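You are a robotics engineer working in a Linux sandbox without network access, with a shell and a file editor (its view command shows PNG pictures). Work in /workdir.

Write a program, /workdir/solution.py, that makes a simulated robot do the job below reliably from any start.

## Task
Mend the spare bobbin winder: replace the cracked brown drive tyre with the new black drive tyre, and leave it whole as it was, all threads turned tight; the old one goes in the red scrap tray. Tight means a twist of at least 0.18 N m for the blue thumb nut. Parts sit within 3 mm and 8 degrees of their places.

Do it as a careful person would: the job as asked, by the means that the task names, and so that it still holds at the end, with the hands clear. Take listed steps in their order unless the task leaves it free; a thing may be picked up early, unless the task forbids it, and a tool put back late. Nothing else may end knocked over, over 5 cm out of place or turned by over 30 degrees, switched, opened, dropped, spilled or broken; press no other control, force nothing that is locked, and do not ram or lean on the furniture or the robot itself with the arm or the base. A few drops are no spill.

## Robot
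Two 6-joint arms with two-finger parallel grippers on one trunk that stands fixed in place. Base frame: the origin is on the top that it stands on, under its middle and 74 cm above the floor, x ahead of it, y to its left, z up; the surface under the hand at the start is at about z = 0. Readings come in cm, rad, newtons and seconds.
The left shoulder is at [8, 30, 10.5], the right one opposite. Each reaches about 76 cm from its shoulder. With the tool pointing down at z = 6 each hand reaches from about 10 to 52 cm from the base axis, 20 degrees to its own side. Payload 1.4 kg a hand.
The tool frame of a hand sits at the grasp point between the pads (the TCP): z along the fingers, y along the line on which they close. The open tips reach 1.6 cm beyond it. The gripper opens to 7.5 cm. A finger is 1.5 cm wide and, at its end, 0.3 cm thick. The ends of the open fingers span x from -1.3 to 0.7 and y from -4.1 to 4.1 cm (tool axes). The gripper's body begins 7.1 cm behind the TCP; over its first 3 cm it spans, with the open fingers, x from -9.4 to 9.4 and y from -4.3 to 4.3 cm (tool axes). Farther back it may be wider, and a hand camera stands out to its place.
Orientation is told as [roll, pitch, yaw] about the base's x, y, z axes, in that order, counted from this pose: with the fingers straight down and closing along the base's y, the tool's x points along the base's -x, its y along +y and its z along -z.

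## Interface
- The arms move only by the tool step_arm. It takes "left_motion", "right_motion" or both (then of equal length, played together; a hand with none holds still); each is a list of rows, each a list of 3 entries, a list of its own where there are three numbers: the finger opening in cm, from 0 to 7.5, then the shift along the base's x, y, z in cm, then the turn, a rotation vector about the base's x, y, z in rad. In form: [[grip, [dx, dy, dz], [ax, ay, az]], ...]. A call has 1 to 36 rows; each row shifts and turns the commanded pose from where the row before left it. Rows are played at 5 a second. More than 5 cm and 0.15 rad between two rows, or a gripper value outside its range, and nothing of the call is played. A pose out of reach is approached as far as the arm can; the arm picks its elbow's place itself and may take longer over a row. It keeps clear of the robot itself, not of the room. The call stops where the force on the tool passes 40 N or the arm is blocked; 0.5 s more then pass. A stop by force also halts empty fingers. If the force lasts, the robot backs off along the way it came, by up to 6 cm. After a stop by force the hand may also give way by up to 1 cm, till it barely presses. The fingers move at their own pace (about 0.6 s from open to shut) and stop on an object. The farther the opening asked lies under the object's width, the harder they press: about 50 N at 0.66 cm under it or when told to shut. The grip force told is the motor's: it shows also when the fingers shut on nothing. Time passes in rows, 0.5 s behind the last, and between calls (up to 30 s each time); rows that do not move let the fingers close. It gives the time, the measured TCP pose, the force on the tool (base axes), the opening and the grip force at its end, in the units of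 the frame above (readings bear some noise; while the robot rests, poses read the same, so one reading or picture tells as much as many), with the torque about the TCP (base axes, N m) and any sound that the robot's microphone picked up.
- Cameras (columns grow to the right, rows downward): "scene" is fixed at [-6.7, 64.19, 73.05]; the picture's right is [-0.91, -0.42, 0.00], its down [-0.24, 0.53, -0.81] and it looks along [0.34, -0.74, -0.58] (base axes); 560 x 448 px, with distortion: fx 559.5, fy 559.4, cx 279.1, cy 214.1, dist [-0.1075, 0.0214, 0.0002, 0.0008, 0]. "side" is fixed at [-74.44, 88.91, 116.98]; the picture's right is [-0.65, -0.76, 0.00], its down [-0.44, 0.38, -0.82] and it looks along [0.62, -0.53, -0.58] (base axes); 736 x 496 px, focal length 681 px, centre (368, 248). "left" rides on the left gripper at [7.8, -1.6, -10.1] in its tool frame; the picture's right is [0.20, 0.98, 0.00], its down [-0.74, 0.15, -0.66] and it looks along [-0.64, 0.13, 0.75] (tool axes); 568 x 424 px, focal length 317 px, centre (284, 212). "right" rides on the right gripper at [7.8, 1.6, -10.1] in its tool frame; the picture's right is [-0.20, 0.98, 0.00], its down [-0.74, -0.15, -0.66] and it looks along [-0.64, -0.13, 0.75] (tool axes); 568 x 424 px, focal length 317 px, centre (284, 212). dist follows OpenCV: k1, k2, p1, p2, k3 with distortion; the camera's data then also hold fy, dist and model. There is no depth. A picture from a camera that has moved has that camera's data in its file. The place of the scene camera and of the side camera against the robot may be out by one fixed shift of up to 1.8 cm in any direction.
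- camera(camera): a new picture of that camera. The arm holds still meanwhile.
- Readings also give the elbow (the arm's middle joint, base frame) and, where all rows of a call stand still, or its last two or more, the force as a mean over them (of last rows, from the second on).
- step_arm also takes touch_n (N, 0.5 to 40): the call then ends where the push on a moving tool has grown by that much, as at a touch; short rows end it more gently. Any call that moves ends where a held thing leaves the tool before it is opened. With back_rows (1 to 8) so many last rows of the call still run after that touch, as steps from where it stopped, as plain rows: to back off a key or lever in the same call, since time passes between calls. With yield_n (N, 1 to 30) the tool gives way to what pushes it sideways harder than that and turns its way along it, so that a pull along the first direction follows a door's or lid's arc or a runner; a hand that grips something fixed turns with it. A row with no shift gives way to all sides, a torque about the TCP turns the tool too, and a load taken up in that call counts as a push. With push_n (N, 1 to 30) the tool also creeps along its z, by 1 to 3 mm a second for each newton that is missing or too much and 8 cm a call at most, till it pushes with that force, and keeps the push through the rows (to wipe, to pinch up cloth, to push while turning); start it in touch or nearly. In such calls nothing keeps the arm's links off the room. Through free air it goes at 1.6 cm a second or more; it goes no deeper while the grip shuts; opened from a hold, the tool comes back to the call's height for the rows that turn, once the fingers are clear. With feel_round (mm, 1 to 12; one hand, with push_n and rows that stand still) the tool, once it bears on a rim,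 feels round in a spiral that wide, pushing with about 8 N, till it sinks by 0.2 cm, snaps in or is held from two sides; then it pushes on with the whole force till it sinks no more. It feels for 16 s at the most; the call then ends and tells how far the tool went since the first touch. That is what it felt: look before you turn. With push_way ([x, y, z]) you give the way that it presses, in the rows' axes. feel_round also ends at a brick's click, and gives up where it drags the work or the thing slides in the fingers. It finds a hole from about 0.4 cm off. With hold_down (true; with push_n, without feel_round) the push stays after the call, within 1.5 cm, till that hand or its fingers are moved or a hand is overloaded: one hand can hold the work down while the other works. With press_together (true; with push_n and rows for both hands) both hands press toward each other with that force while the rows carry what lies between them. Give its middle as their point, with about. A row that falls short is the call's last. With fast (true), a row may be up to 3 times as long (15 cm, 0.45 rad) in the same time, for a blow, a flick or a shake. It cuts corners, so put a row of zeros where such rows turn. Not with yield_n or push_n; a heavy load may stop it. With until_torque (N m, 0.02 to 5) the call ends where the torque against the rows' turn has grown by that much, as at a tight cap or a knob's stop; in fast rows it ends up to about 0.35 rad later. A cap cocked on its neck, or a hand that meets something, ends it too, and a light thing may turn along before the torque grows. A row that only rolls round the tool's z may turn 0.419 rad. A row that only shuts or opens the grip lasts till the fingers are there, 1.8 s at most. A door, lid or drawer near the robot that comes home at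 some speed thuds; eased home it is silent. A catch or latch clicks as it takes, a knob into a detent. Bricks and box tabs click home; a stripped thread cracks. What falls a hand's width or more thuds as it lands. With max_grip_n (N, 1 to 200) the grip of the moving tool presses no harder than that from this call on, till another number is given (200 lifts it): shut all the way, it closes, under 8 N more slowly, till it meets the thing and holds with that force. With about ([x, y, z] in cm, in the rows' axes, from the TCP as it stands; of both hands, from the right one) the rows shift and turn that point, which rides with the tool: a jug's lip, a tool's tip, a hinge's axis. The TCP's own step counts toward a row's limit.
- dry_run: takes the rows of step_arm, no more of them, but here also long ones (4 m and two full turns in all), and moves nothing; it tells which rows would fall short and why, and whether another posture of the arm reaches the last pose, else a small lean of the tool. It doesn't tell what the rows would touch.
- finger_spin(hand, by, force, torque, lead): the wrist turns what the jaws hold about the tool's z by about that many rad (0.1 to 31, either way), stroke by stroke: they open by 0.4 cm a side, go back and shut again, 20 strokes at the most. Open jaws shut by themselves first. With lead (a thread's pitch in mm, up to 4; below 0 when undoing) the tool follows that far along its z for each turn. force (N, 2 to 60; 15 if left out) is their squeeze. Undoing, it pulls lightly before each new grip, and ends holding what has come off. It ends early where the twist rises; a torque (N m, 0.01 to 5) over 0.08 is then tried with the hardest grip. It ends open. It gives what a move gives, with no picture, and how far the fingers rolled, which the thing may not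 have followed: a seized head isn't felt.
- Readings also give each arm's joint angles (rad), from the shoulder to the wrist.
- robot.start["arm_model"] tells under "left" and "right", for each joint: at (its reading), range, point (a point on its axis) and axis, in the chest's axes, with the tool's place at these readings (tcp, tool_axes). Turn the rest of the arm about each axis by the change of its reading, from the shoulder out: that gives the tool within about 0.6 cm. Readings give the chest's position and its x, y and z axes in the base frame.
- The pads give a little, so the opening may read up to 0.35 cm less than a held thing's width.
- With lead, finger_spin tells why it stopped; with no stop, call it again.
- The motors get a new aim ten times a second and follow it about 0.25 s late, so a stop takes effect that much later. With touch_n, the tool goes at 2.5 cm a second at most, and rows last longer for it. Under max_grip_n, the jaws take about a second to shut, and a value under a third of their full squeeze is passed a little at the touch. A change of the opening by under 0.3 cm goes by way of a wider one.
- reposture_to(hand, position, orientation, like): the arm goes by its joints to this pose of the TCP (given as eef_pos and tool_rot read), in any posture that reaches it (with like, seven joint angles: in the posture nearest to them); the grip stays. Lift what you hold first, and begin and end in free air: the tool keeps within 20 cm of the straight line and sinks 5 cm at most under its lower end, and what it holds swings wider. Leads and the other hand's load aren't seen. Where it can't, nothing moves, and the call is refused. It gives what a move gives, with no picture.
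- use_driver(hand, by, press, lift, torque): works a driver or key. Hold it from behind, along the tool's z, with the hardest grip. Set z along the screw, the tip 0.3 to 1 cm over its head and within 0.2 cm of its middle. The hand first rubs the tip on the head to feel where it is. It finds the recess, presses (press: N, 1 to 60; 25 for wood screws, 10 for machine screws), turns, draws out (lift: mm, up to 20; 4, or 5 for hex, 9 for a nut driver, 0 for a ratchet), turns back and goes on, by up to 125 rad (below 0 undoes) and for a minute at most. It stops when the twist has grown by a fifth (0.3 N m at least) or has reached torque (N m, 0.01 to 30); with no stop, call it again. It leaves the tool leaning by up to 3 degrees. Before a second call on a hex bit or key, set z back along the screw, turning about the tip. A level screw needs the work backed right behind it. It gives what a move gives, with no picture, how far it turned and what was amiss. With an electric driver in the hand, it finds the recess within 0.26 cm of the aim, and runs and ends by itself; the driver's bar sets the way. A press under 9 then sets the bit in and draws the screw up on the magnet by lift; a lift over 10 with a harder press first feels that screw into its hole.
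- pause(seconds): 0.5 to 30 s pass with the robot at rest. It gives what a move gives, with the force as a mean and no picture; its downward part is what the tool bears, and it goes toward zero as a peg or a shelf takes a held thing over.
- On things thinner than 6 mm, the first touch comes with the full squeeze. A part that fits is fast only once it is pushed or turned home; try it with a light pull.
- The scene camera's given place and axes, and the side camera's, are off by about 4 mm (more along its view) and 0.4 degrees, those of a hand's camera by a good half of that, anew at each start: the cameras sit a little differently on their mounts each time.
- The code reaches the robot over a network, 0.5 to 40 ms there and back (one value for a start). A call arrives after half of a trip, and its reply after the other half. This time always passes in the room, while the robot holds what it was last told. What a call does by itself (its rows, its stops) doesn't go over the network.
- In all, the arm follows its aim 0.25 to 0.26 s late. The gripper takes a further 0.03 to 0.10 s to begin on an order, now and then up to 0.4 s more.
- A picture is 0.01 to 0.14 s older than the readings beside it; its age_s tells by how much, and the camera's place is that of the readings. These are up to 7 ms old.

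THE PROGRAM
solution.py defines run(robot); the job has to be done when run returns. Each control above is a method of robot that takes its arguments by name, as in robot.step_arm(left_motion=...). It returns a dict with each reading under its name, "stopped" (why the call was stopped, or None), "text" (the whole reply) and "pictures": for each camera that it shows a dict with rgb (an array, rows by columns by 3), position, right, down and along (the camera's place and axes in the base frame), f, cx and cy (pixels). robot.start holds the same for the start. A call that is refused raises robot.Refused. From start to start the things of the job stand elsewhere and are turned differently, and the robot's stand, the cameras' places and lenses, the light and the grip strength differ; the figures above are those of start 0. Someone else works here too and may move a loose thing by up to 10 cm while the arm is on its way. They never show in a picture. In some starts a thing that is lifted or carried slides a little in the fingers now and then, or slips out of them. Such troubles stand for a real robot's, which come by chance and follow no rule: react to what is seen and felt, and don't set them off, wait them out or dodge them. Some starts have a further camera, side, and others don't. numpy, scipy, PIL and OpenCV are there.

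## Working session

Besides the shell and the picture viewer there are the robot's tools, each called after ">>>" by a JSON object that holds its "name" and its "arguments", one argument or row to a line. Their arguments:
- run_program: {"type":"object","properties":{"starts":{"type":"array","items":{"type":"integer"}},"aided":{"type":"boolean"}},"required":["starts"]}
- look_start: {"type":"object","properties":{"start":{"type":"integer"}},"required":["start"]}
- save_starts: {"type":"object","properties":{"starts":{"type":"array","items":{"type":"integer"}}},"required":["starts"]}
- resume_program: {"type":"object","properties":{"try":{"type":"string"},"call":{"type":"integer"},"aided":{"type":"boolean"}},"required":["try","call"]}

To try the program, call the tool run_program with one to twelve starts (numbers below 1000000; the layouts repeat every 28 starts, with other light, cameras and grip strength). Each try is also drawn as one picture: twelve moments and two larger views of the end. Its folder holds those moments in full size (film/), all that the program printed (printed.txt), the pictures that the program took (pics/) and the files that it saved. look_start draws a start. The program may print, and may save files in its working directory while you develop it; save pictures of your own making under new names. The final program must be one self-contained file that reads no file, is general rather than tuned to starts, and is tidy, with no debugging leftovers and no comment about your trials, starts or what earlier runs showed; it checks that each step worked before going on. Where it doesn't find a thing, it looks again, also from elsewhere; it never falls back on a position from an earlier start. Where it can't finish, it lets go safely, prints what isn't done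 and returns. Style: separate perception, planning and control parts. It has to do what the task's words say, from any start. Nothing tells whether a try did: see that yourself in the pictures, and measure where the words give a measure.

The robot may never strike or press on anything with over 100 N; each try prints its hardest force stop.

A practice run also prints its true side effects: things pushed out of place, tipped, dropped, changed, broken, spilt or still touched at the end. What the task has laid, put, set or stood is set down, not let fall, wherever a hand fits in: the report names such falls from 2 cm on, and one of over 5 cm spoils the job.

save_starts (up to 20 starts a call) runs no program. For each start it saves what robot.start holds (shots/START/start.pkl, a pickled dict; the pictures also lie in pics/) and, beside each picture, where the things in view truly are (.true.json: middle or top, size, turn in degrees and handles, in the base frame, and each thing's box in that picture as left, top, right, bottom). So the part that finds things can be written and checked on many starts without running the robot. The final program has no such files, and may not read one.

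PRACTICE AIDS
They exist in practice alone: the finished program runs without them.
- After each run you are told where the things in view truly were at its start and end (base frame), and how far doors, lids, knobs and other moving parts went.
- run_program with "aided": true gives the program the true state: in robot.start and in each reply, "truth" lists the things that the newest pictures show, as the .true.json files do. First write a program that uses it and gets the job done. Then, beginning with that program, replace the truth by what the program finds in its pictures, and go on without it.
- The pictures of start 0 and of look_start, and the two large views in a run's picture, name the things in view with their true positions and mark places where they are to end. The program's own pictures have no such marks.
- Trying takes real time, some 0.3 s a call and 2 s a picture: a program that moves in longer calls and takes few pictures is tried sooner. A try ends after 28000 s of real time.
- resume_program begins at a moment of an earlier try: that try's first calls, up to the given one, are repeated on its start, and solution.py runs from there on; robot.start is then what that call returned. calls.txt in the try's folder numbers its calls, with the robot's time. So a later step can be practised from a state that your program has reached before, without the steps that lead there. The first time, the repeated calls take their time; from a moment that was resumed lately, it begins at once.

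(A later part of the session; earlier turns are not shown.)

```bash
cd /workdir && cat src/a_head.py src/b_shapes.py src/c_view.py
```

```text
"""Replace the drive tyre of the spare bobbin winder.

The hands take the thumb nut, the collar, the clamp plate and the old tyre off the spindle, lay the
old tyre in the scrap tray, and build the stack up again round the new tyre.

The arms are soft and read their pose only roughly, so every grasp and every fit is steered by the
hand cameras: the known outlines of the parts are fitted to the pictures.

Lengths are in cm and angles in rad, in the base frame unless a name says otherwise.
"""
from copy import copy
from dataclasses import dataclass
from functools import cached_property
from itertools import chain

import cv2
import numpy as np
from scipy.spatial.transform import Rotation

UP = np.array([0.0, 0.0, 1.0])
TOOL_DOWN = np.diag([-1.0, 1.0, -1.0])


# ======================================================================================================
# Geometry
# ======================================================================================================

def unit(vectors):
    vectors = np.asarray(vectors, float)
    return vectors / np.maximum(np.linalg.norm(vectors, axis=-1, keepdims=True), 1e-12)


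def length(vector):
    return float(np.linalg.norm(vector))


def wrap(angle):
    return (angle + np.pi) % (2 * np.pi) - np.pi


def turn(vector):
    """Rotation matrix of a rotation vector."""
    return cv2.Rodrigues(np.array(vector, float))[0]


def turn_vector(matrix):
    return Rotation.from_matrix(matrix).as_rotvec()


def angle_between(a, b):
    return float(np.arctan2(length(np.cross(a, b)), np.dot(a, b)))


def swing(a, b):
    """The least rotation that takes direction a to direction b."""
    return turn(unit(np.cross(a, b)) * angle_between(a, b))


class Pose:
    """A rigid frame: its origin p and its axes as the columns of R."""

    def __init__(self, p=(0, 0, 0), R=None):
        self.p = np.array(p, float)
        self.R = np.eye(3) if R is None else np.array(R, float)

    def __matmul__(self, other):
        return Pose(self.at(other.p), self.R @ other.R)

    def at(self, local):
        return np.asarray(local, float) @ self.R.T + self.p

    def local(self, points):
        return (np.asarray(points, float) - self.p) @ self.R

    def inverse(self):
        return Pose(-self.p @ self.R, self.R.T)

    def shifted(self, shift):
        return Pose(self.p + shift, self.R)

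    def moved(self, step):
        return Pose(self.p + step[:3], turn(step[3:]) @ self.R)

    def step_to(self, other):
        return np.r_[other.p - self.p, turn_vector(other.R @ self.R.T)]

    @property
    def axis(self):
        return self.R[:, 2]

    @property
    def yaw(self):
        level = swing(self.axis, UP) @ self.R
        return float(np.arctan2(level[1, 0], level[0, 0]))


def upright(point, yaw=0.0, axis=UP):
    """The frame at a point that is turned by yaw and then leans its z to the axis."""
    return Pose(point, swing(UP, axis) @ turn(yaw * UP))


def raised(height):
    return Pose(height * UP)


def pitched(angle):
    return Pose(R=turn((0, angle, 0)))


def level_distance(a, b):
    return length(np.subtract(a[:2], b[:2]))


# ======================================================================================================
# Perception: shapes
# ======================================================================================================

def line_samples(start, end, weight, spacing=0.2):
    """Edge samples along a straight line, as rows of point, tangent and weight."""
    start, end = np.asarray(start, float), np.asarray(end, float)
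    count = max(1, int(length(end - start) / spacing))
    points = start + np.outer((np.arange(count) + 0.5) / count, end - start)
    return np.c_[points, np.tile(np.r_[unit(end - start), weight], (count, 1))]


class Turned:
    """A shape that is round about its z axis.

    drums: (radius, bottom, top) of the cylinders it is stacked from; rims: (radius, height, weight) of
    the circles that show as edges; bore: radius of the hole through it.
    """

    def __init__(self, drums, rims, bore=0.0):
        self.drums, self.rims, self.bore = drums, rims, bore
        self.radius = max(drum[0] for drum in drums)
        self.height = max(drum[2] for drum in drums)

    def edges(self, eye):
        rows = []
        for radius, height, weight in self.rims:
            angle = np.linspace(0, 2 * np.pi, int(16 + 32 * radius), endpoint=False)
            cos, sin, one = np.cos(angle), np.sin(angle), np.ones_like(angle)
            rows.append(np.c_[radius * cos, radius * sin, height * one, -sin, cos, 0 * one, weight * one])
        for radius, bottom, top in self.drums:
            if length(eye[:2]) > 1.5 * radius and top - bottom > 0.5:
                for side in (-1, 1):
                    angle = np.arctan2(eye[1], eye[0]) + side * np.arccos(radius / length(eye[:2]))
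                    x, y = radius * np.cos(angle), radius * np.sin(angle)
                    rows.append(line_samples((x, y, bottom), (x, y, top), 0.7))
        return np.vstack(rows)

    def hides(self, points, eye, margin):
        """Which of the points lie behind the shape, grown by the margin, as seen from the eye."""
        way = eye - points
        rise = np.where(np.abs(way[:, 2]) < 1e-6, 1e-6, way[:, 2])
        nearest = -np.sum(points[:, :2] * way[:, :2], 1) / np.maximum(np.sum(way[:, :2] ** 2, 1), 1e-9)

        def radius_at(share):
            return np.linalg.norm(points[:, :2] + share[:, None] * way[:, :2], axis=1)

        hidden = np.zeros(len(points), bool)
        for radius, bottom, top in self.drums:
            ends = np.stack([bottom - margin - points[:, 2], top + margin - points[:, 2]]) / rise
            first, last = np.clip(np.sort(ends, axis=0), 0, 1)
            meets = radius_at(np.clip(nearest, first, last)) < radius + margin
            through = np.maximum(radius_at(first), radius_at(last)) < self.bore - margin
            hidden |= (last > first) & meets & ~through
        return hidden


class Block:
    """A box with rounded edges."""

    def __init__(self, middle, size, rounding):
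        self.middle, self.half, self.rounding = np.array(middle, float), np.array(size) / 2, rounding

    def edges(self, eye):
        core, rows = self.half - self.rounding, []
        for along, across in ((0, [1, 2]), (1, [0, 2]), (2, [0, 1])):
            for signs in ((1, 1), (1, -1), (-1, 1), (-1, -1)):
                corner = self.middle[across] + core[across] * signs
                sight = eye[across] - corner
                for side in (-1, 1):
                    angle = np.arctan2(sight[1], sight[0]) + side * np.arccos(min(1, self.rounding / length(sight)))
                    normal = np.array([np.cos(angle), np.sin(angle)])
                    if np.all(normal * signs >= 0):
                        start, end = self.middle - core, self.middle + core
                        start[across] = end[across] = corner + self.rounding * normal
                        on_ground = along != 2 and signs[1] < 0
                        rows.append(line_samples(start, end, 0.4 if on_ground else 1.0))
        return np.vstack(rows)

    def hides(self, points, eye, margin):
        return np.zeros(len(points), bool)


class Fingers:
    """The two fingers at an opening, in the tool frame; y counts outward from a finger's inner face."""

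    OUTER = np.array([(0.57, 2.39, -6.0), (0.57, 2.39, -5.12), (0.57, 0.74, -1.19), (0.54, 0.26, 1.61)])
    INNER = np.array([(0.34, 0.02, 1.61), (-0.71, -0.05, 1.37), (-5.24, 0.21, -3.74)])
    ROOT = np.array([(0.55, 0.0, -6.1), (0.55, 0.0, -7.5), (0.3, 2.5, -7.5)])

    def __init__(self, opening):
        self.opening = opening

    def place(self, corners, side):
        return (corners + (0, self.opening / 2, 0)) * (1, side, 1)

    def faces(self):
        front = np.vstack([self.OUTER, self.INNER[:1], self.ROOT])
        inner = np.vstack([self.INNER, (-6.0, 0.0, -6.1), self.ROOT[:1]])
        return [self.place(face, side) for face in (front, inner) for side in (-1, 1)]

    def edges(self, eye):
        lines = [self.place(self.OUTER[1:], side) for side in (-1, 1)]
        lines += [self.place(self.INNER, side) for side in (-1, 1) if self.opening / 2 - side * eye[1] > 1.9]
        return np.vstack([line_samples(a, b, 1.0, 0.1)[1:-1] for line in lines for a, b in zip(line, line[1:])])

    def hides(self, points, eye, margin):
        return np.zeros(len(points), bool)


NUT_SHAPE = Turned([(1.43, 0.15, 1.58), (1.55, 0.33, 1.4)],
                   [(1.458, 0.151, 0.7), (1.45, 1.584, 1.0), (0.42, 1.49, 1.0)], bore=0.52)
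COLLAR_SHAPE = Turned([(0.99, 0.02, 1.0)], [(0.993, 0.01, 0.7), (1.006, 1.006, 1.0), (0.448, 1.046, 1.0)], bore=0.45)
PLATE_SHAPE = Turned([(2.3, 0.0, 0.29), (1.2, 0.29, 1.28)],
                     [(2.304, 0.3, 1.0), (1.206, 1.284, 0.4), (0.44, 1.35, 1.0)], bore=0.45)
TYRE_SHAPE = Turned([(2.5, 0.0, 1.12), (2.78, 0.19, 0.9)],
                    [(2.786, 0.18, 1.0), (2.803, 0.907, 1.0), (1.54, 1.12, 1.0), (1.54, 0.0, 0.5)], bore=1.54)
HUB_SHAPE = Turned([(2.2, 3.8, 4.12), (1.37, 4.12, 5.16), (0.39, 5.16, 8.54)],
                   [(2.24, 4.12, 0.5), (1.376, 5.168, 0.3), (0.41, 8.543, 0.5)])
BOBBIN_SHAPE = Turned([(1.04, 4.4, 4.5)], [(1.04, 4.515, 0.5)])
BODY_SHAPE = Block((2.18, 0.0, 1.7), (13.69, 8.49, 3.0), 0.73)

MAT_TOP = 1.2
BODY_HEIGHT = 3.15
HUB_HEIGHT = 5.3
SPINDLE_HEIGHT = 8.7
THREAD_PITCH = 0.125
BOBBIN_PLACE = Pose((7.0, 1.4, 0.0))
TRAY_SIZE = (12.0, 10.0)
TRAY_FLOOR, TRAY_HEIGHT = 0.4, 2.2


@dataclass(frozen=True)
class Part:
    name: str
    shape: Turned
    colour: str
    seat: float        # height of its underside over the winder's foot when it is in place
    width: float       # across the band by which it is gripped
    tip_height: float  # of the fingertips over its underside when it is gripped
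    gap: float         # by which the fingers open beyond its width to go round it


NUT = Part("blue thumb nut", NUT_SHAPE, "blue", 7.9, 3.15, 0.1, 2.0)
COLLAR = Part("brass collar", COLLAR_SHAPE, "brass", 6.8, 2.0, 0.25, 2.0)
PLATE = Part("clamp plate", PLATE_SHAPE, "steel", 5.4, 2.4, 0.62, 1.4)
OLD_TYRE = Part("cracked brown tyre", TYRE_SHAPE, "brown", 4.2, 5.6, 0.0, 1.9)
NEW_TYRE = Part("new black tyre", TYRE_SHAPE, "black", 4.2, 5.6, 0.0, 1.9)


def winder_model(stack):
    """The winder with a stack on it (part: height); its origin is the foot of the spindle's axis."""
    fixed = [(BODY_SHAPE, Pose()), (HUB_SHAPE, Pose()), (BOBBIN_SHAPE, BOBBIN_PLACE)]
    return fixed + [(part.shape, raised(height)) for part, height in stack.items()]


# ======================================================================================================
# Perception: pictures and outline fitting
# ======================================================================================================

class View:
    """A picture with its camera; for a hand camera also the tool's pose and the fingers in view."""

    def __init__(self, picture, tool=None, opening=None, mount=None):
        self.rgb = np.asarray(picture["rgb"])
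        self.camera = Pose(picture["position"], np.c_[picture["right"], picture["down"], picture["along"]])
        self.tool, self.fingers = tool, None if opening is None else Fingers(opening)
        if mount is not None:
            self.camera = tool @ mount
        self.focal = np.array([picture["f"], picture.get("fy", picture["f"])])
        self.centre = np.array([picture["cx"], picture["cy"]]) - 0.5
        self.radial = np.asarray(picture.get("dist", (0.0, 0.0)), float)[:2]

    def taken_from(self, tool):
        """The same picture, with the tool that took it at another pose."""
        view = copy(self)
        view.tool, view.camera = tool, tool @ self.tool.inverse() @ self.camera
        return view

    def stretch(self, flat):
        square = np.minimum(np.sum(flat ** 2, -1, keepdims=True), 1.5)
        return 1 + self.radial[0] * square + self.radial[1] * square ** 2

    def project(self, points):
        local = self.camera.local(points)
        flat = local[..., :2] / np.maximum(local[..., 2:], 0.3)
        return flat * self.stretch(flat) * self.focal + self.centre

    def ray(self, pixels):
        flat = seen = (np.asarray(pixels, float) - self.centre) / self.focal
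        for _ in range(6):
            flat = seen / self.stretch(flat)
        return unit(np.concatenate([flat, np.ones_like(flat[..., :1])], -1) @ self.camera.R.T)

    def on_level(self, pixels, height):
        """Where the rays through the pixels meet a level plane."""
        ray = self.ray(pixels)
        return self.camera.p + ray * (height - self.camera.p[2]) / np.minimum(ray[..., 2:], -1e-3)

    def scale(self, point):
        """Pixels to a centimetre at a point."""
        return self.focal[0] / max(self.camera.local(point)[2], 1.0)

    @cached_property
    def clear(self):
        """Mask of the pixels that are off the picture's border and not covered by the hand itself."""
        mask = np.zeros(self.rgb.shape[:2], np.uint8)
        mask[2:-2, 2:-2] = 1
        if self.fingers is not None:
            mask[int(0.8 * len(mask)):] = 0
            for face in self.fingers.faces():
                cv2.fillPoly(mask, [np.round(self.project(self.tool.at(face))).astype(np.int32)], 0)
        return cv2.erode(mask, np.ones((5, 5), np.uint8))

    def sees(self, points):
        return read_pixels(self.clear, self.project(points)) > 0

    @cached_property
    def slopes(self):
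        """Change of brightness and of two colour differences, across and down, against the local light."""
        red, green, blue = cv2.split(cv2.GaussianBlur(self.rgb.astype(np.float32), (0, 0), 0.7))
        grey = (red + green + blue) / 3
        planes = cv2.merge([grey, 1.3 * (red - green), 1.1 * (blue - (red + green) / 2)])
        light = cv2.GaussianBlur(grey, (0, 0), 8)[..., None] + 40
        return [cv2.Scharr(planes, cv2.CV_32F, *way) / (32 * light) for way in ((1, 0), (0, 1))]

    @cached_property
    def colours(self):
        """Masks of the colours that matter, with the green mat as the reference for tint and brightness."""
        red, green, blue = cv2.split(np.log(cv2.GaussianBlur(self.rgb.astype(np.float32), (0, 0), 1.0) + 6))
        warm, cold, bright = red - green, blue - green, (red + green + blue) / 3 - 4.45
        mat = (warm < -0.22) & (cold < -0.05)
        if mat.sum() > 1500:
            warm = warm - np.clip(np.median(warm[mat]) + 0.35, -0.08, 0.08)
            cold = cold - np.clip(np.median(cold[mat]) + 0.18, -0.1, 0.1)
            bright = bright - np.median(bright[mat])
        neutral = (np.abs(warm) < 0.17) & (np.abs(cold) < 0.2)
        return {
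            "green": (warm < -0.17) & (cold < 0.0) & (cold > -0.5),
            "blue": (warm < -0.12) & (cold > 0.28),
            "red": (warm > 0.6) & (cold > -0.45),
            "brass": (warm > -0.1) & (warm < 0.6) & (cold < -0.62),
            "brown": (warm > 0.16) & (warm < 0.6) & (cold < -0.25) & (cold > -0.7),
            "black": neutral & (bright < -0.05),
            "steel": neutral & (cold > -0.05),
            "grey": neutral & (bright > -0.2),
        }

    def edge_strength(self, pixels, normals):
        """Sharpness of edges at rows of pixels, each row taken across its own normal."""
        grid = np.ascontiguousarray(pixels, np.float32)
        across, down = (cv2.remap(slope, grid, None, cv2.INTER_CUBIC) for slope in self.slopes)
        normals = normals.astype(np.float32)
        change = across * normals[:, None, :1] + down * normals[:, None, 1:]
        return np.sqrt(np.einsum("ijk,ijk->ij", change, change))


def read_pixels(image, pixels):
    """Values of a one-channel image at pixels; 0 outside it."""
    column, row = np.round(np.moveaxis(pixels, -1, 0)).astype(int)
    inside = (column >= 0) & (column < image.shape[1]) & (row >= 0) & (row < image.shape[0])
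    return np.where(inside, image[row * inside, column * inside], 0)


EDGE_LEVEL = 0.025
MIN_SAMPLES = 20


def edge_vote(strength):
    return strength ** 2 / (strength ** 2 + EDGE_LEVEL ** 2)


class Outline:
    """The edges of a model (pairs of a shape and its pose in the model) that a view can see.

    covers: further pairs of a shape and its pose in the base frame, which may stand in front.
    """

    def __init__(self, view, model, pose, covers=()):
        placed = [(shape, pose @ seat) for shape, seat in model]
        rows = []
        for number, (shape, frame) in enumerate(placed):
            edges = shape.edges(frame.local(view.camera.p))
            rows.append(np.c_[frame.at(edges[:, :3]), edges[:, 3:6] @ frame.R.T, edges[:, 6], np.full(len(edges), number)])
        rows = np.vstack(rows)
        rows = rows[view.sees(rows[:, :3])]
        for number, (shape, frame) in enumerate(placed + list(covers)):
            margin = np.where(rows[:, 7] == number, -0.01, 0.1)
            rows = rows[~shape.hides(frame.local(rows[:, :3]), frame.local(view.camera.p), margin)]
        self.view, self.points, self.weights = view, rows[:, :3], rows[:, 6]
        self.pixels = view.project(self.points)
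        tangents = unit(view.project(self.points + 0.01 * rows[:, 3:6]) - self.pixels)
        self.normals = tangents[:, ::-1] * (1, -1)

    def __len__(self):
        return len(self.points)

    def votes(self, shifts, stride=1):
        """How well the outline lies on edges of the picture after each shift (pixels), from 0 to 1."""
        pixels, normals, weights = self.pixels[::stride, None] + shifts, self.normals[::stride], self.weights[::stride]
        across = self.view.edge_strength(pixels, normals)
        along = self.view.edge_strength(pixels, normals[:, ::-1] * (1, -1))
        return weights @ edge_vote(np.maximum(across - along, 0)) / weights.sum()

    def edges_near(self, reach, count):
        """For each sample the strongest edges within reach along its normal: their offsets and votes."""
        offsets = np.arange(-reach - 0.5, reach + 0.6, 0.5)
        strength = self.view.edge_strength(self.pixels[:, None] + offsets[:, None] * self.normals[:, None], self.normals)
        before, here, after = strength[:, :-2], strength[:, 1:-1], strength[:, 2:]
        strongest = cv2.dilate(np.ascontiguousarray(here), np.ones((1, 15), np.uint8)) + 1e-6
        votes = edge_vote(here) * np.sqrt(here / strongest) * ((here >= before) & (here > after))
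        places = offsets[1:-1] + np.clip(0.25 * (after - before) / np.maximum(2 * here - before - after, 1e-6), -0.5, 0.5)
        best = np.argsort(-votes, axis=1)[:, :count]
        return np.take_along_axis(places, best, 1), np.take_along_axis(votes, best, 1)

    def motion(self, origin):
        """Pixels that each sample moves along its normal for a shift of the model and a turn about origin."""
        shifts = np.stack([np.sum((self.view.project(self.points + step) - self.pixels) * self.normals, 1) / 0.01
                           for step in 0.01 * np.eye(3)], 1)
        return np.c_[shifts, np.cross(self.points - origin, shifts)]


@dataclass
class Fit:
    pose: Pose
    quality: float
    samples: int


def spread_of(level, height, tilt, heading=1e-3):
    """Standard deviations of a pose: its shift and its turn along the base's axes."""
    return np.array([level, level, height, tilt, tilt, heading])


def slide_outline(view, model, pose, reach, covers=()):
    """The pose, shifted level by up to reach, at which the model lies best on the picture's edges."""
    outline = Outline(view, model, pose, covers)
    if len(outline) < MIN_SAMPLES:
        return pose
    anchor = outline.points.mean(0)
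    span = reach * view.scale(anchor)
    steps = 1.5 * np.arange(-int(span / 1.5), int(span / 1.5) + 1)
    shifts = np.stack(np.meshgrid(steps, steps), -1).reshape(-1, 2)
    shifts = shifts[np.linalg.norm(shifts, axis=1) <= span]
    votes = outline.votes(shifts, 1 + len(outline) // 150) * (1 - 0.1 * np.sum(shifts ** 2, 1) / span ** 2)
    return pose.shifted(view.on_level(view.project(anchor) + shifts[np.argmax(votes)], anchor[2]) - anchor)


def fit_round(outlines, pose, expected, spread, reach, tries):
    """One linearised round of fitting, from several trial poses at once; gives the best."""
    motion = np.vstack([outline.motion(pose.p) for outline in outlines])
    weights = np.concatenate([outline.weights for outline in outlines])
    offsets, votes = map(np.vstack, zip(*(outline.edges_near(3 * reach + 1, 4) for outline in outlines)))
    hold, wanted = np.diag(1 / spread ** 2), pose.step_to(expected)
    scatter = np.linalg.inv(hold + 6 * motion.T @ motion / (len(motion) * (1.3 * reach) ** 2))
    steps = np.random.default_rng(0).standard_normal((tries, 6)) @ np.linalg.cholesky(scatter).T
    steps[0] = 0
    for width in np.geomspace(max(0.7 * reach, 1.0), 0.9, 4 + 2 * int(reach)):
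        gaps = offsets - (steps @ motion.T)[..., None]
        shares = votes / (1 + (gaps / (1.5 * width)) ** 2) ** 3
        shares *= weights[:, None] / (shares.sum(2, keepdims=True) + 0.3) / (2 * width)
        matrices = hold + (motion.T * shares.sum(2)[:, None]) @ motion
        steps = np.linalg.solve(matrices, (hold @ wanted + (shares * offsets).sum(2) @ motion)[..., None])[..., 0]
    support = np.max(votes * np.exp(-0.5 * (offsets - (steps @ motion.T)[..., None]) ** 2), 2) @ weights
    best = np.argmax(support - np.sum(((steps - wanted) / spread) ** 2, 1))
    return Fit(pose.moved(steps[best]), support[best] / weights.sum(), len(weights))


def fit_outline(scenes, expected, spread, start=None, reach=3):
    """Fit one pose to scenes of (view, model, covers), held near the expected pose within the spread.

    reach: by about how many pixels the outline at the start pose may be off.
    """
    fit = Fit(start or expected, 0.0, 0)
    for width, tries in ((reach, 12 * reach), (1, 1), (1, 1)):
        outlines = [Outline(view, model, fit.pose, covers) for view, model, covers in scenes]
        outlines = [outline for outline in outlines if len(outline) >= MIN_SAMPLES]
        if not outlines:
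            return Fit(fit.pose, 0.0, 0)
        fit = fit_round(outlines, fit.pose, expected, spread, width, tries)
    return fit
```

```bash
cd /workdir && cat src/d_find.py
```

```text
# ======================================================================================================
# Perception: finding things
# ======================================================================================================

CELL = 0.3
CELLS = np.stack(np.meshgrid(np.arange(0, 60, CELL), np.arange(-45, 45, CELL), indexing="ij"), -1)
WINDER_QUALITY, PART_QUALITY = 0.55, 0.45


def from_above(view, colour, height, covers=()):
    """Which cells of the table, taken at a height, the view sees, and which of these have the colour."""
    points = np.dstack([CELLS, np.full(CELLS.shape[:2], height)])
    pixels = view.project(points)
    seen = read_pixels(view.clear, pixels) > 0
    seen &= np.linalg.norm(CELLS - view.camera.p[:2], axis=2) < 2.5 * (view.camera.p[2] - height)
    for shape, pose in covers:
        seen[seen] = ~shape.hides(pose.local(points[seen]), pose.local(view.camera.p), 0.3)
    return seen, seen & (read_pixels(view.colours[colour], pixels) > 0)


def cell_sums(mask, kernel):
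    return cv2.filter2D(mask.astype(np.float32), -1, kernel.astype(np.float32), borderType=cv2.BORDER_CONSTANT)


def kernel_cells(radius):
    steps = CELL * np.arange(-int(radius / CELL) - 1, int(radius / CELL) + 2)
    return np.meshgrid(steps, steps, indexing="ij")


def ring_kernel(inner, outer):
    radius = np.hypot(*kernel_cells(outer))
    ring = (radius >= inner) & (radius <= outer)
    return ring / ring.sum()


def cells_near(point, radius):
    return np.linalg.norm(CELLS - point[:2], axis=2) < radius


def spot_part(view, part, underside, region=True):
    """Likely places of a part in a region of cells, as (score, point): patches of its colour and size, the best first."""
    shape = part.shape
    seen, match = from_above(view, part.colour, underside + 0.6 * shape.height)
    face, around = ring_kernel(shape.bore, shape.radius), ring_kernel(shape.radius + 0.7, shape.radius + 1.7)
    score = cell_sums(match, face) / np.maximum(cell_sums(seen, face), 0.75)
    score = region * (score - cell_sums(match, around) / np.maximum(cell_sums(seen, around), 0.1))
    found = []
    while len(found) < 3 and score.max() > 0.3:
        cell = np.unravel_index(np.argmax(score), score.shape)
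        found.append((float(score[cell]), np.r_[CELLS[cell], underside]))
        score[cells_near(CELLS[cell], 2 * shape.radius + 1)] = 0
    return found


def mat_region(bare_mat, margin):
    """The cells within a margin of the mat, whose outline is drawn round its large bare patches."""
    solid = cv2.morphologyEx(bare_mat.astype(np.uint8), cv2.MORPH_OPEN, np.ones((11, 11), np.uint8))
    if not solid.any():
        return np.ones_like(bare_mat)
    outside = cv2.fillConvexPoly(np.ones_like(solid), cv2.convexHull(cv2.findNonZero(solid)), 0)
    return CELL * cv2.distanceTransform(outside, cv2.DIST_L2, 5) <= margin


def best_rectangle(evidence, size):
    """The place and turn of a rectangle that covers the most evidence, as (mean evidence, pose on the mat)."""
    (x, y), best = kernel_cells(length(size) / 2), None
    for yaw in np.arange(0, np.pi, np.pi / 24):
        along, across = x * np.cos(yaw) + y * np.sin(yaw), y * np.cos(yaw) - x * np.sin(yaw)
        kernel = (np.abs(along) < size[0] / 2) & (np.abs(across) < size[1] / 2)
        score = cell_sums(evidence, kernel / kernel.sum())
        cell = np.unravel_index(np.argmax(score), score.shape)
        if best is None or score[cell] > best[0]:
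            best = float(score[cell]), upright(np.r_[CELLS[cell], MAT_TOP], yaw)
    return best


def spot_tray(view, covers=()):
    """The pose of the red tray's foot; None unless most of the tray shows in the view."""
    seen, red = from_above(view, "red", MAT_TOP + TRAY_HEIGHT - 0.6, covers)
    filled = cv2.morphologyEx(red.astype(np.uint8), cv2.MORPH_CLOSE, np.ones((5, 5), np.uint8)) > 0
    share, tray = best_rectangle(filled - 0.35 * (seen & ~filled), np.add(TRAY_SIZE, 0.4))
    return tray if share > (0.4 if covers else 0.6) else None


def lies_in_tray(view, tyre):
    """Whether a tyre at this pose lies flat with the tray's red all round it."""
    seen, red = from_above(view, "red", tyre.p[2] + TYRE_SHAPE.height / 2, [(TYRE_SHAPE, tyre)])
    around = seen & cells_near(tyre.p, TYRE_SHAPE.radius + 1.3)
    return angle_between(tyre.axis, UP) < 0.3 and np.sum(red & around) > 0.65 * np.sum(around)


def spot_winder(view, region):
    """The two places at which the spindle may stand, going by the grey body on the green mat."""
    grey, green = (from_above(view, colour, MAT_TOP + BODY_HEIGHT / 2)[1] for colour in ("grey", "green"))
    score, body = best_rectangle(region * (grey - 1.0 * green), 2 * BODY_SHAPE.half[:2] + 1)
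    return [body.at((side * BODY_SHAPE.middle[0], 0, 0)) for side in (-1, 1)] if score > 0.2 else []


def colour_share(view, part, pose, covers=()):
    """How much of the top or of the side of a part at this pose shows the part's colour."""
    angle = np.linspace(0, 2 * np.pi, 40, endpoint=False)
    radius, bottom, top = max(part.shape.drums)
    shares = [0.0]
    for out, height in ((0.85 * radius, top), (radius, (bottom + top) / 2)):
        points = pose.at(np.c_[out * np.cos(angle), out * np.sin(angle), np.full(40, height)])
        shown = view.sees(points)
        for shape, frame in list(covers) + [(part.shape, pose)] * (height < top):
            shown &= ~shape.hides(frame.local(points), frame.local(view.camera.p), -0.02)
        if shown.sum() > 5:
            shares.append(read_pixels(view.colours[part.colour], view.project(points[shown])).mean())
    return float(max(shares))


def track(view, model, expected, spread, enough, covers=()):
    """Fit a model near its expected pose, and in a wider field if that fit isn't good enough."""
    fit = fit_outline([(view, model, covers)], expected, spread)
    if fit.quality < enough:
        start = slide_outline(view, model, expected, 1.5, covers)
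        wider = fit_outline([(view, model, covers)], start, 2 * spread, reach=5)
        fit = wider if wider.quality > fit.quality + 0.02 else fit
    return fit


def acquire_part(view, part, near, within, covers=()):
    """Find a loose part in a close view, however it leans; None if it isn't there."""
    for _, point in spot_part(view, part, near[2], cells_near(near, within)):
        model, middle = [(part.shape, Pose())], point + 0.6 * part.shape.height * UP
        axes = [UP] + [unit((0.4 * np.cos(a), 0.4 * np.sin(a), 1)) for a in np.arange(6) * np.pi / 3]
        fits = []
        for axis in axes:
            guess = slide_outline(view, model, upright(middle - 0.6 * part.shape.height * axis, 0, axis), 0.8, covers)
            fits.append(fit_outline([(view, model, covers)], guess, spread_of(1.0, 0.6, 0.05 if axis is UP else 0.2), reach=5))
            if fits[0].quality > 0.7:
                break
        best = max(fits, key=lambda fit: fit.quality + 0.04 * (fit is fits[0]))
        if best.quality > PART_QUALITY and colour_share(view, part, best.pose, covers) > 0.5:
            return best.pose
    return None


def acquire_winder(view, stack, foot, covers=()):
    """Find the winder, whichever way it is turned, with its spindle standing about at foot."""
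    corners = np.array([(x, y, BODY_HEIGHT) for x in np.linspace(-4, 8.4, 12) for y in np.linspace(-3.6, 3.6, 7)])

    def greyness(yaw):
        points = upright(foot, yaw).at(corners)
        pixels = view.project(points[view.sees(points)])
        return read_pixels(view.colours["grey"], pixels).sum() - 4.0 * read_pixels(view.colours["green"], pixels).sum()

    yaws = np.arange(0, 2 * np.pi, np.pi / 36)
    scores = np.array([greyness(yaw) for yaw in yaws])
    model, spread, fits = winder_model(stack), spread_of(1.0, 0.6, 0.07, 0.15), []
    for _ in range(4):
        yaw = yaws[np.argmax(scores)]
        scores[np.abs(wrap(yaws - yaw)) < 0.5] = -np.inf
        guess = slide_outline(view, model, upright(foot, yaw), 1.5, covers)
        rough = fit_outline([(view, model, covers)], guess, spread, reach=8)
        fits.append(fit_outline([(view, model, covers)], guess, spread, rough.pose, reach=5))
    best = max(fits, key=lambda fit: fit.quality * fit.samples ** 0.3)
    return best if best.samples > 150 else Fit(best.pose, 0.0, 0)


def track_held(view, held):
    """Fit a part between the fingers; gives its pose in the grip frame."""
    view, model = view.taken_from(GRIP.inverse()), [(held.part.shape, Pose())]
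    spread = np.array([0.15, 0.04, 0.1, 0.02, 0.03, 1e-3])
    fit = fit_outline([(view, model, ())], held.pose, spread)
    if fit.quality < 0.65:
        wider = fit_outline([(view, model, ())], held.pose, np.array([0.5, 0.05, 0.4, 0.05, 0.3, 1e-3]), reach=10)
        fit = wider if wider.quality > fit.quality + 0.1 else fit
    return fit


def height_on_spindle(view, part, winder, lowest, highest, covers=()):
    """The height, within a range, at which a part sits on the spindle, and the quality of that fit."""
    model, heights = [(part.shape, Pose())], np.arange(lowest, highest + 0.01, 0.05)
    outlines = [Outline(view, model, winder @ raised(height), covers) for height in heights]
    votes = [outline.votes(np.zeros((1, 2)))[0] if len(outline) >= MIN_SAMPLES else 0 for outline in outlines]
    fit = fit_outline([(view, model, covers)], winder @ raised(heights[np.argmax(votes)]), spread_of(0.02, 0.2, 0.01), reach=2)
    return winder.local(fit.pose.p)[2], fit.quality * (colour_share(view, part, fit.pose, covers) > 0.4)
```

```bash
cd /workdir && cat src/e_plan.py src/f_hand.py
```

```text
# ======================================================================================================
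# Planning
# ======================================================================================================

# The grip frame sits between the fingertips, z up along a held part's axis, x away from the camera.
# The tool leans against it so that the wrist stands over the part, which spares the wrist's range.
GRIP_SLANT = 0.22
GRIP = Pose((-0.04, 0.0, 1.72), turn((0, GRIP_SLANT, 0)) @ TOOL_DOWN)
WIDE_OPEN = 7.5
JOINT_MARGIN = 0.07


class Arm:
    """An arm's kinematics, and what is known of how its true pose departs from the one it reads."""

    MOVING = [0, 1, 3, 4, 5, 6]

    def __init__(self, model, chest):
        self.points = np.array(model["point"])[self.MOVING] + chest
        self.axes = unit(np.array(model["axis"])[self.MOVING])
        self.rest = np.array(model["at"])[self.MOVING]
        self.ranges = np.array(model["range"])[self.MOVING]
        self.rest_tool = Pose(np.add(model["tcp"], chest), np.transpose(model["tool_axes"]))
        self.base = self.points[0]
        wrist = self.points[5] + self.axes[5] * np.dot(self.points[4] - self.points[5], self.axes[5])
        self.wrist = self.rest_tool.local(wrist)
        self.links = np.linalg.norm(np.diff(np.vstack([self.points[1:4], wrist]), axis=0), axis=1)
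        self.rest_bends = self.bends(self.rest_tool)
        self.shift, self.lean = np.zeros(3), np.zeros(3)

    def bearing(self, point):
        return float(np.arctan2(point[1] - self.base[1], point[0] - self.base[0]))

    def lean_at(self, point):
        return turn(turn(self.bearing(point) * UP) @ self.lean)

    def true_tool(self, read):
        return Pose(read.p + self.shift, self.lean_at(read.p) @ read.R)

    def read_tool(self, grip):
        tool = grip @ GRIP.inverse()
        return Pose(tool.p - self.shift, self.lean_at(tool.p - self.shift).T @ tool.R)

    def correct(self, read, truth):
        """Take it from now on that the tool, when it reads as given, is at the true pose."""
        self.shift = truth.p - read.p
        self.lean = turn(-self.bearing(read.p) * UP) @ turn_vector(truth.R @ read.R.T)

    def bends(self, tool):
        """The joints' angles, up to their zeros and senses, that give a tool pose; None if out of reach."""
        upper, fore, neck = self.links
        wrist = tool.at(self.wrist)
        bearing = self.bearing(wrist)
        axes = turn(-bearing * UP) @ tool.R
        dip = np.arctan2(axes[0, 2], axes[2, 2]) % (2 * np.pi)
        out = level_distance(wrist, self.base) - level_distance(self.points[1], self.base) - neck * np.sin(dip)
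        up = wrist[2] - self.points[1, 2] - neck * np.cos(dip)
        fold = (out ** 2 + up ** 2 - upper ** 2 - fore ** 2) / (2 * upper * fore)
        if abs(fold) > 0.97:
            return None
        elbow = np.arccos(fold)
        shoulder = np.arctan2(out, up) - np.arctan2(fore * np.sin(elbow), upper + fore * fold)
        back = np.array([np.cos(dip), 0, -np.sin(dip)])
        roll = np.arctan2(back @ axes[:, 1], back @ axes[:, 0])
        return np.array([bearing * self.axes[0, 2], shoulder, elbow, dip - shoulder - elbow, -np.arcsin(axes[1, 2]), -roll])

    def margin(self, grip):
        """How far the joints stay from their ends at a pose of the grip; below 0 where it can't be reached."""
        bends = self.bends(self.read_tool(grip))
        if bends is None:
            return -1.0
        joints = self.rest + bends - self.rest_bends
        return float(np.min([joints - self.ranges[:, 0], self.ranges[:, 1] - joints])) - JOINT_MARGIN

    def eased(self, grip, pivot=None):
        """The pose, leaned toward the shoulder about the pivot as far as it takes to reach it."""
        pivot = grip.p if pivot is None else pivot
        sideways = turn(self.bearing(grip.p) * UP)[:, 1]
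        for angle in np.arange(0, 0.8, 0.04):
            lean = turn(-angle * sideways)
            leaned = Pose(pivot + lean @ (grip.p - pivot), lean @ grip.R)
            if self.margin(leaned) > -JOINT_MARGIN / 2:
                return leaned
        return grip

    def jacobian(self, joints):
        """Shift and turn of the tool for a small turn of each joint."""
        frame, points, axes = Pose(), [], []
        for point, axis, angle in zip(self.points, self.axes, joints - self.rest):
            points.append(frame.at(point))
            axes.append(frame.R @ axis)
            frame = frame @ Pose(point, turn(axis * angle)) @ Pose(-point)
        return np.c_[np.cross(axes, frame.at(self.rest_tool.p) - np.array(points)), axes].T


def hand_hull(opening, held=None):
    """Points on the outside of the fingers, the gripper, the camera and a held part, in the grip frame."""
    points = [(x, y, -8.5) for x in (6.3, 9.4) for y in (-3, 0, 3)]
    for z, back, thick in ((1.6, -0.8, 0.3), (0.2, -1.8, 0.5), (-1.2, -3.1, 0.8), (-3.0, -4.7, 1.6), (-5.1, -6.6, 2.5)):
        points += [(x, side * (opening / 2 + y), z) for x in np.linspace(back, 0.6, 4) for y in (0, thick) for side in (-1, 1)]
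    points += [(x, y * max(opening / 2 + 2.5, 4.3), -6.6) for x in np.linspace(-9.4, 0.6, 6) for y in np.linspace(-1, 1, 7)]
    points = GRIP.local(points)
    if held is not None:
        angle = np.arange(12) * np.pi / 6
        rim = held.part.shape.radius * np.c_[np.cos(angle), np.sin(angle), 0 * angle]
        points = np.vstack([points, held.pose.at(rim)])
    return points


@dataclass
class Obstacle:
    """An upright prism over a rectangle that is grown by a radius."""
    pose: Pose
    half: tuple
    radius: float
    top: float

    def distance(self, points):
        local = (points[..., :2] - self.pose.p[:2]) @ self.pose.R[:2, :2]
        return np.linalg.norm(np.maximum(np.abs(local) - self.half, 0), axis=-1) - self.radius


TRUNK = [Obstacle(Pose(), (0, 0), 5.4, 4.5), Obstacle(Pose(), (0, 0), 4.3, 11.5)]
MAST = Obstacle(Pose((-6, 0, 0)), (4.5, 0), 2.0, 60.0)
SHOULDERS = [Obstacle(Pose((6, y, 0)), (0, 0), 6.5, 18.0) for y in (-30, 30)]
ROBOT_ITSELF = [*TRUNK, MAST, *SHOULDERS]


class Bench:
    """Where things were last seen."""

    def __init__(self):
        self.winder = self.tray = None
        self.stack = {part: part.seat for part in (OLD_TYRE, PLATE, COLLAR, NUT)}  # heights on the spindle
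        self.loose = {}   # poses of the parts that lie about
        self.missed = {}  # points at which parts went missing
        self.bare_mat = np.zeros(CELLS.shape[:2], bool)

    def on_spindle(self, height):
        return self.winder @ raised(height)

    @property
    def body(self):
        top = self.winder.p[2] + BODY_HEIGHT + 0.4
        return Obstacle(self.winder @ Pose(BODY_SHAPE.middle), BODY_SHAPE.half[:2], 0.0, top)

    def obstacles(self, but=None):
        found = [Obstacle(Pose(pose.p), (0, 0), part.shape.radius,
                          pose.p[2] + part.shape.height + part.shape.radius * length(pose.axis[:2]))
                 for part, pose in self.loose.items() if part is not but]
        if self.tray is not None:
            x, y = np.divide(TRAY_SIZE, 2) - 0.15
            found += [Obstacle(self.tray @ Pose(middle), half, 0.15, MAT_TOP + TRAY_HEIGHT)
                      for side in (-1, 1) for middle, half in (((side * x, 0, 0), (0, y)), ((0, side * y, 0), (x, 0)))]
        if self.winder is not None:
            foot = self.winder.p[2]
            found += [self.body, Obstacle(self.winder @ BOBBIN_PLACE, (0, 0), 1.1, foot + 5.4),
                      Obstacle(self.winder, (0, 0), HUB_SHAPE.radius, foot + HUB_HEIGHT),
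                      Obstacle(self.winder, (0, 0), 0.8, foot + SPINDLE_HEIGHT)]
            found += [Obstacle(self.winder, (0, 0), part.shape.radius, foot + height + part.shape.height + 0.15)
                      for part, height in self.stack.items()]
        return found


def room(points, obstacles):
    """The least clearance between points and obstacles."""
    return min(float(np.maximum(thing.distance(points), points[:, 2] - thing.top).min()) for thing in obstacles)


def lift_needed(points, obstacles, beside=2.2, above=1.2):
    """How far the points must rise to pass over the obstacles."""
    return max([0.0] + [float(np.max((thing.top + above - points[:, 2]) * (thing.distance(points) < beside)))
                        for thing in obstacles])


def plan_route(arm, start, goal, hull, obstacles, keep_low):
    """Waypoints that rise from the start, pass over what is in the way, and come down on the goal."""
    twists = [wrap(pose.yaw - arm.bearing(pose.p)) for pose in (start, goal)]
    count = 2 + int(max(level_distance(start.p, goal.p) / 1.5, abs(twists[1] - twists[0]) / 0.12))
    poses = []
    for share in np.linspace(0, 1, count):
        point = start.p + share * (goal.p - start.p)
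        yaw = arm.bearing(point) + twists[0] + share * (twists[1] - twists[0])
        poses.append(upright(point, yaw, unit(start.axis + share * (goal.axis - start.axis))))
    heights = np.array([pose.p[2] + lift_needed(pose.at(hull), obstacles + TRUNK) for pose in poses])
    if keep_low:
        heights = np.minimum(np.maximum.accumulate(heights), np.maximum.accumulate(heights[::-1])[::-1])
    else:
        heights[:] = heights.max()
    return [arm.eased(Pose(np.r_[pose.p[:2], height], pose.R)) for pose, height in zip(poses, heights)] + [goal]


def plan_swivel(start, goal, angle):
    """Waypoints from one pose to another close by that turn about the upright the long way, by about the angle."""
    angle += wrap(goal.yaw - start.yaw - angle)
    return [upright(start.p + share * (goal.p - start.p), start.yaw + share * angle,
                    unit(start.axis + share * (goal.axis - start.axis)))
            for share in np.linspace(0, 1, int(abs(angle) / 0.125) + 2)[1:]]


def plan_grasps(arm, place, hull, obstacles, pitches):
    """The ways to set the grip at a place that are in reach and clear, as (score, pose), the best first.

    pitches: angles about the line on which the fingers close; the first is the one wished for.
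    """
    grasps, bearing = [], arm.bearing(place.p)
    bulk, outward = np.linalg.norm(hull, axis=1) > 7, 1.5 * unit(place.p - arm.base)
    for pitch in pitches:
        for twist in np.linspace(-1.8, 1.8, 25):
            grip = upright(place.p, bearing + twist, place.axis) @ pitched(pitch)
            if arm.margin(grip) < 0:
                continue
            margin = min(arm.margin(grip.shifted(shift)) for shift in (-outward, outward, outward + 5 * UP))
            points = grip.at(hull)
            clearance = min(room(points, obstacles), room(points, ROBOT_ITSELF) - 1.0, points[bulk, 2].min() - MAT_TOP - 1.0)
            if margin > 0 and clearance > 0.15:
                awkward = 0.3 * abs(twist) + 8 * abs(grip.R[2, 1]) + 10 * abs(pitch - pitches[0])
                grasps.append((min(clearance, 2.5) + 6 * min(margin, 0.2) - awkward, grip))
    return sorted(grasps, key=lambda grasp: -grasp[0])


def plan_picking(bench, arm, part):
    """The grasps of a loose part; the hand pitches against the part only where it can't get at it squarely."""
    pose = bench.loose[part]
    place = pose @ raised(part.tip_height)
    if angle_between(place.axis, UP) < 0.12:
        place = Pose(place.p)
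    obstacles = [thing for thing in bench.obstacles(but=part) if thing.top > pose.p[2] + 0.9]
    return plan_grasps(arm, place, hand_hull(part.width + part.gap), obstacles, (0, 0.2, -0.2, 0.4, -0.4, 0.6, 0.8))


def plan_laying(arm, part, spot, obstacles, pitch=0.0):
    """The grasps with which a part, held at a pitch, is laid on a spot; where the reach is short it may lean a little."""
    pitches = [*np.linspace(pitch, 0, int(abs(pitch) / 0.1) + 1), -0.2]
    return plan_grasps(arm, Pose(spot + part.tip_height * UP), hand_hull(part.width + part.gap), obstacles, pitches)


def plan_strokes(arm, foot, pitch=0.0):
    """The widest range of the grip's yaw in which the arm reaches the whole length of the spindle."""
    bearing = arm.bearing(foot)
    best, run = (bearing, bearing), []
    for yaw in bearing + np.arange(-1.7, 1.71, 0.1):
        if all(arm.margin(upright(foot + height * UP, yaw) @ pitched(pitch)) > 0 for height in (4.0, SPINDLE_HEIGHT + 1.2)):
            run.append(yaw)
            if run[-1] - run[0] > best[1] - best[0]:
                best = run[0], run[-1]
        else:
            run = []
    return best


def plan_parking(bench, arms, part, obstacles):
    """A bare spot of the mat near the winder at which all the arms can grip the part; None if there is none."""
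    bare = cv2.morphologyEx(bench.bare_mat.astype(np.uint8), cv2.MORPH_CLOSE, np.ones((3, 3), np.uint8))
    free = CELL * cv2.distanceTransform(bare, cv2.DIST_L2, 5)
    for thing in obstacles:
        free = np.minimum(free, thing.distance(CELLS))
    spots, free = CELLS[::4, ::4].reshape(-1, 2), free[::4, ::4].ravel() - part.shape.radius
    merit = np.minimum(free, 3.5) - 0.1 * np.linalg.norm(spots - bench.winder.p[:2], axis=1)
    for arm in arms:
        merit -= 0.25 * np.maximum(np.linalg.norm(spots - arm.base[:2], axis=1) - 40, 0)
    choices = []
    for index in [index for index in np.argsort(-merit) if free[index] > 0.8][:150]:
        grasps = [plan_laying(arm, part, np.r_[spots[index], MAT_TOP], obstacles) for arm in arms]
        if all(grasps):
            choices.append((merit[index] + min(each[0][0] for each in grasps), index))
        if len(choices) == 20:
            break
    return np.r_[spots[max(choices)[1]], MAT_TOP] if choices else None


def plan_view(arm, point, height, hull, obstacles):
    """A pose of the grip, about so high over a point, from which the camera sees it clear of the fingers."""
    best, bearing = None, arm.bearing(point)
    for twist in np.linspace(-1.6, 1.6, 9):
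        ahead = turn((bearing + twist) * UP)[:, 0]
        grip = arm.eased(upright(point + height * UP - (0.6 * height - 3.8) * ahead, bearing + twist), point)
        grip = grip.shifted(lift_needed(grip.at(hull), obstacles) * UP)
        grip = arm.eased(grip)
        score = (min(room(grip.at(hull), ROBOT_ITSELF), 4.0) - 0.5 * abs(twist) - 4 * angle_between(grip.axis, UP)
                 - 0.3 * abs(grip.p[2] - point[2] - height) - 20 * (arm.margin(grip) < -JOINT_MARGIN / 2))
        if best is None or score > best[0]:
            best = score, grip
    return best[1]


# ======================================================================================================
# Control: one hand
# ======================================================================================================

class Setback(Exception):
    """A step didn't work and may be tried again."""


class Missing(Setback):
    """A part is no longer at the point where it was."""

    def __init__(self, part, point, how):
        super().__init__(f"the {part.name} {how}")
        self.part, self.point = part, point


@dataclass
class Held:
    part: Part
    pose: Pose    # in the grip frame
    width: float  # between the fingers

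    @property
    def pitch(self):
        """By how much the grip has to pitch to hold the part level."""
        return -float(np.arctan2(self.pose.axis[0], self.pose.axis[2]))


class Hand:
    """Moves one grip frame, allowing for the soft joints, and takes that hand's pictures.

    A joint moves only once its command leads it by more than its friction; a lead beyond that presses.
    """

    ROW_SHIFT, ROW_TURN, MOST_ROWS = 2.0, 0.13, 36

    def __init__(self, robot, side):
        self.robot, self.side, self.reply = robot, side, robot.start
        self.arm = Arm(robot.start["arm_model"][side], np.array(robot.start["chest position"]))
        self.opening, self.held = WIDE_OPEN, None
        self.home = self.pose
        camera = self.read_tool.inverse() @ View(robot.start["pictures"][side]).camera
        self.mount = Pose((7.81, np.copysign(1.62, camera.p[1]), -10.03), camera.R)
        self.friction, self.lead = np.zeros(6), np.zeros(6)

    # ---- readings ----

    def reading(self, name):
        return np.array(self.reply[f"{self.side}_{name}"], float)

    @property
    def read_tool(self):
        axes = Rotation.from_euler("xyz", self.reading("tool_rot")).as_matrix() @ TOOL_DOWN
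        return Pose(self.reading("eef_pos"), axes)

    @property
    def pose(self):
        return self.arm.true_tool(self.read_tool) @ GRIP

    @property
    def joints(self):
        return self.reading("joint angles")[Arm.MOVING]

    @property
    def width(self):
        return float(self.reading("gripper_width"))

    @property
    def twist(self):
        """The torque against a clockwise turn about the upright, with the wrist's own friction in it."""
        return float(self.reading("wrist_torque")[2])

    @property
    def hull(self):
        return hand_hull(max(self.width, self.opening), self.held)

    @property
    def covers(self):
        return [(self.held.part.shape, self.pose @ self.held.pose)] if self.held else []

    def holding_at(self, point, axes):
        """The pose of the grip, with these axes, that puts the held part at a point."""
        return Pose(point - axes @ self.held.pose.p, axes)

    def holding_level(self, point, yaw):
        """The pose of the grip, turned to about this yaw, that puts the held part level at a point."""
        return self.holding_at(point, turn(yaw * UP) @ swing(self.held.pose.axis, UP))

    def picture(self):
        return self.robot.camera(camera=self.side)["pictures"][self.side]

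    def look(self):
        """Take a picture; a held part's seat in the fingers is measured anew from it."""
        view = View(self.picture(), self.arm.true_tool(self.read_tool), self.width, self.mount)
        if self.held:
            fit = track_held(view, self.held)
            if fit.quality > PART_QUALITY:
                self.held.pose = fit.pose
        return view

    # ---- moving ----

    def play(self, steps, **options):
        """Play steps of the tool's command; tells whether they all ran."""
        totals = np.cumsum([np.zeros(6)] + list(steps), axis=0)
        steps = np.diff(np.c_[totals[:, :3].round(2), totals[:, 3:].round(3)], axis=0)
        for first in range(0, len(steps), self.MOST_ROWS):
            batch = steps[first:first + self.MOST_ROWS]
            aim = self.read_tool.moved(self.arm.jacobian(self.joints) @ self.lead)
            for step in batch:
                aim = aim.moved(step)
            rows = [[float(self.opening), step[:3].tolist(), step[3:].tolist()] for step in batch]
            try:
                self.reply = self.robot.step_arm(**{f"{self.side}_motion": rows}, **options)
            except self.robot.Refused as refusal:
                raise Setback(f"a move of the {self.side} arm was refused ({refusal})") from refusal
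            self.lead = np.linalg.pinv(self.arm.jacobian(self.joints)) @ self.read_tool.step_to(aim)
            cut_short = self.reply["stopped"] is not None or "out of reach" in self.reply["text"]
            if cut_short:
                self.lead = np.zeros(6)
            if self.held and self.width < self.held.width - 0.6:
                part, self.held = self.held.part, None
                self.set_opening(part.width + part.gap)
                raise Missing(part, self.pose.p, "slipped out of the fingers")
            if cut_short:
                return False
        return True

    def split(self, step, shift=4.5, angle=0.145):
        count = int(max(length(step[:3]) / shift, length(step[3:]) / angle)) + 1
        return [step / count] * count

    def steps_through(self, poses, pace=ROW_TURN):
        """Steps of the command that take the grip through the poses, led ahead by what friction swallows."""
        tool, joints, steps = self.read_tool, self.joints, []
        aim, trail = tool.moved(self.arm.jacobian(joints) @ self.lead), np.clip(self.lead, -self.friction, self.friction)
        for pose in poses:
            for step in self.split(tool.step_to(self.arm.read_tool(pose)), self.ROW_SHIFT, pace):
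                tool, jacobian = tool.moved(step), self.arm.jacobian(joints)
                change = np.linalg.pinv(jacobian, 1e-3) @ step
                joints = joints + change
                trail += (0.85 * np.sign(change) * self.friction - trail) * np.minimum(np.abs(change) / 0.002, 1.0)
                target = tool.moved(jacobian @ trail)
                steps += self.split(aim.step_to(target))
                aim = target
        return steps

    def follow(self, poses):
        """Go through free air by way of the poses; one that is just out of reach is passed by."""
        poses = [self.arm.eased(pose) for pose in poses]
        for _ in range(3):
            if self.play(self.steps_through(poses)):
                self.lead = np.clip(self.lead, -self.friction, self.friction)
                return
            stopped = self.reply["stopped"]
            gaps = [length(self.pose.step_to(pose) * (1, 1, 1, 10, 10, 10)) for pose in poses]
            poses = poses[np.argmin(gaps) + 2:] or poses[-1:]
            if stopped:
                break
        if gaps[-1] > 1.5:
            raise Setback(f"the {self.side} arm stopped on its way ({stopped or 'out of reach'})")

    def reaches(self, poses):
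        """Ask the robot, without moving, whether the arm can go by way of the poses."""
        stride = 1 + len(poses) // self.MOST_ROWS
        tools = [self.read_tool] + [self.arm.read_tool(pose) for pose in poses[::-stride][::-1]]
        steps = [before.step_to(after) for before, after in zip(tools, tools[1:])]
        rows = [[float(self.opening), step[:3].tolist(), step[3:].tolist()] for step in steps]
        return "fall short" not in self.robot.dry_run(**{f"{self.side}_motion": rows})["text"]

    def nudge(self, shift):
        self.play(self.steps_through([self.pose.shifted(shift)]))

    def push(self, shift):
        """Shift the command alone, whether or not the hand follows."""
        self.play(self.split(np.r_[shift, 0, 0, 0], self.ROW_SHIFT))

    def feel_along(self, way, most, stride=0.35):
        """Go a way in short steps, by so much at most, until something holds the hand back; tells whether it does."""
        start, lag, forces = self.pose.p, 0.0, []
        while (self.pose.p - start) @ way < most:
            before = self.pose.p
            (self.push if forces else self.nudge)(stride * way)
            lag = max(0.7 * lag + stride - (self.pose.p - before) @ way, 0.0)
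            forces.append(-self.reading("contact_force") @ way)
            if len(forces) > 1 and (lag > 1.25 * stride or lag > 0.7 * stride and forces[-1] > np.median(forces[:-1]) + 3.0):
                return True
        return False

    def relax(self):
        """Bring the command back to where the hand is, so that it presses on nothing."""
        self.play(self.split(-self.arm.jacobian(self.joints) @ self.lead))

    def screw(self, angle, pace=ROW_TURN, press=0.0, **options):
        """Turn the held nut about its upright axis, following its thread; tells whether it turned all the way."""
        start, centre, poses = self.pose, self.pose.at(self.held.pose.p), []
        for part in np.linspace(0, angle, int(abs(angle) / (0.97 * pace)) + 2)[1:]:
            spin, rise = turn(part * UP), THREAD_PITCH * part / (2 * np.pi) - press
            poses.append(Pose(centre + spin @ (start.p - centre) + rise * UP, spin @ start.R))
        return self.play(self.steps_through(poses, pace), **options)

    # ---- gripping ----

    def set_opening(self, opening, **options):
        self.opening = float(np.clip(opening, 0, WIDE_OPEN))
        self.play([np.zeros(6)], **options)

    def close_on(self, part, pose, squeeze):
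        """Shut the fingers on a part that was seen at the pose."""
        self.set_opening(0, max_grip_n=squeeze)
        if not -0.5 < self.width - part.width < 0.2:
            self.set_opening(max(self.width, part.width) + 2)
            raise Setback(f"the fingers didn't close on the {part.name}")
        inside = self.pose.inverse() @ pose
        self.held = Held(part, Pose(inside.p * (1, 0, 1), inside.R), self.width)

    def let_go(self, gap):
        self.relax()
        self.held = None
        self.set_opening(self.width + gap)

    def calibrate(self):
        """Measure the joints' friction, and how the camera sits against the fingers."""
        change = 0.05 * np.array([1, -1, 1, -0.8, 0.8, 1])
        leads = []
        for sense in (1, -1, 1, -1):
            self.play([self.arm.jacobian(self.joints + sense * change / 2) @ (sense * change / 4)] * 4)
            leads.append(self.lead)
        self.friction = np.clip(np.abs(np.diff(leads, axis=0)).mean(0) / 2, 0.002, 0.025)
        self.lead = -np.sign(change) * self.friction
        scenes = []
        for opening in (2.0, 4.5, WIDE_OPEN):
            self.set_opening(opening)
            scenes.append((View(self.picture(), Pose(), mount=self.mount), [(Fingers(self.width), Pose())], ()))
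        fit = fit_outline(scenes, Pose(), spread_of(0.2, 0.2, 0.003, 0.003), reach=8)
        if fit.quality > 0.5:
            self.mount = fit.pose.inverse() @ self.mount
```

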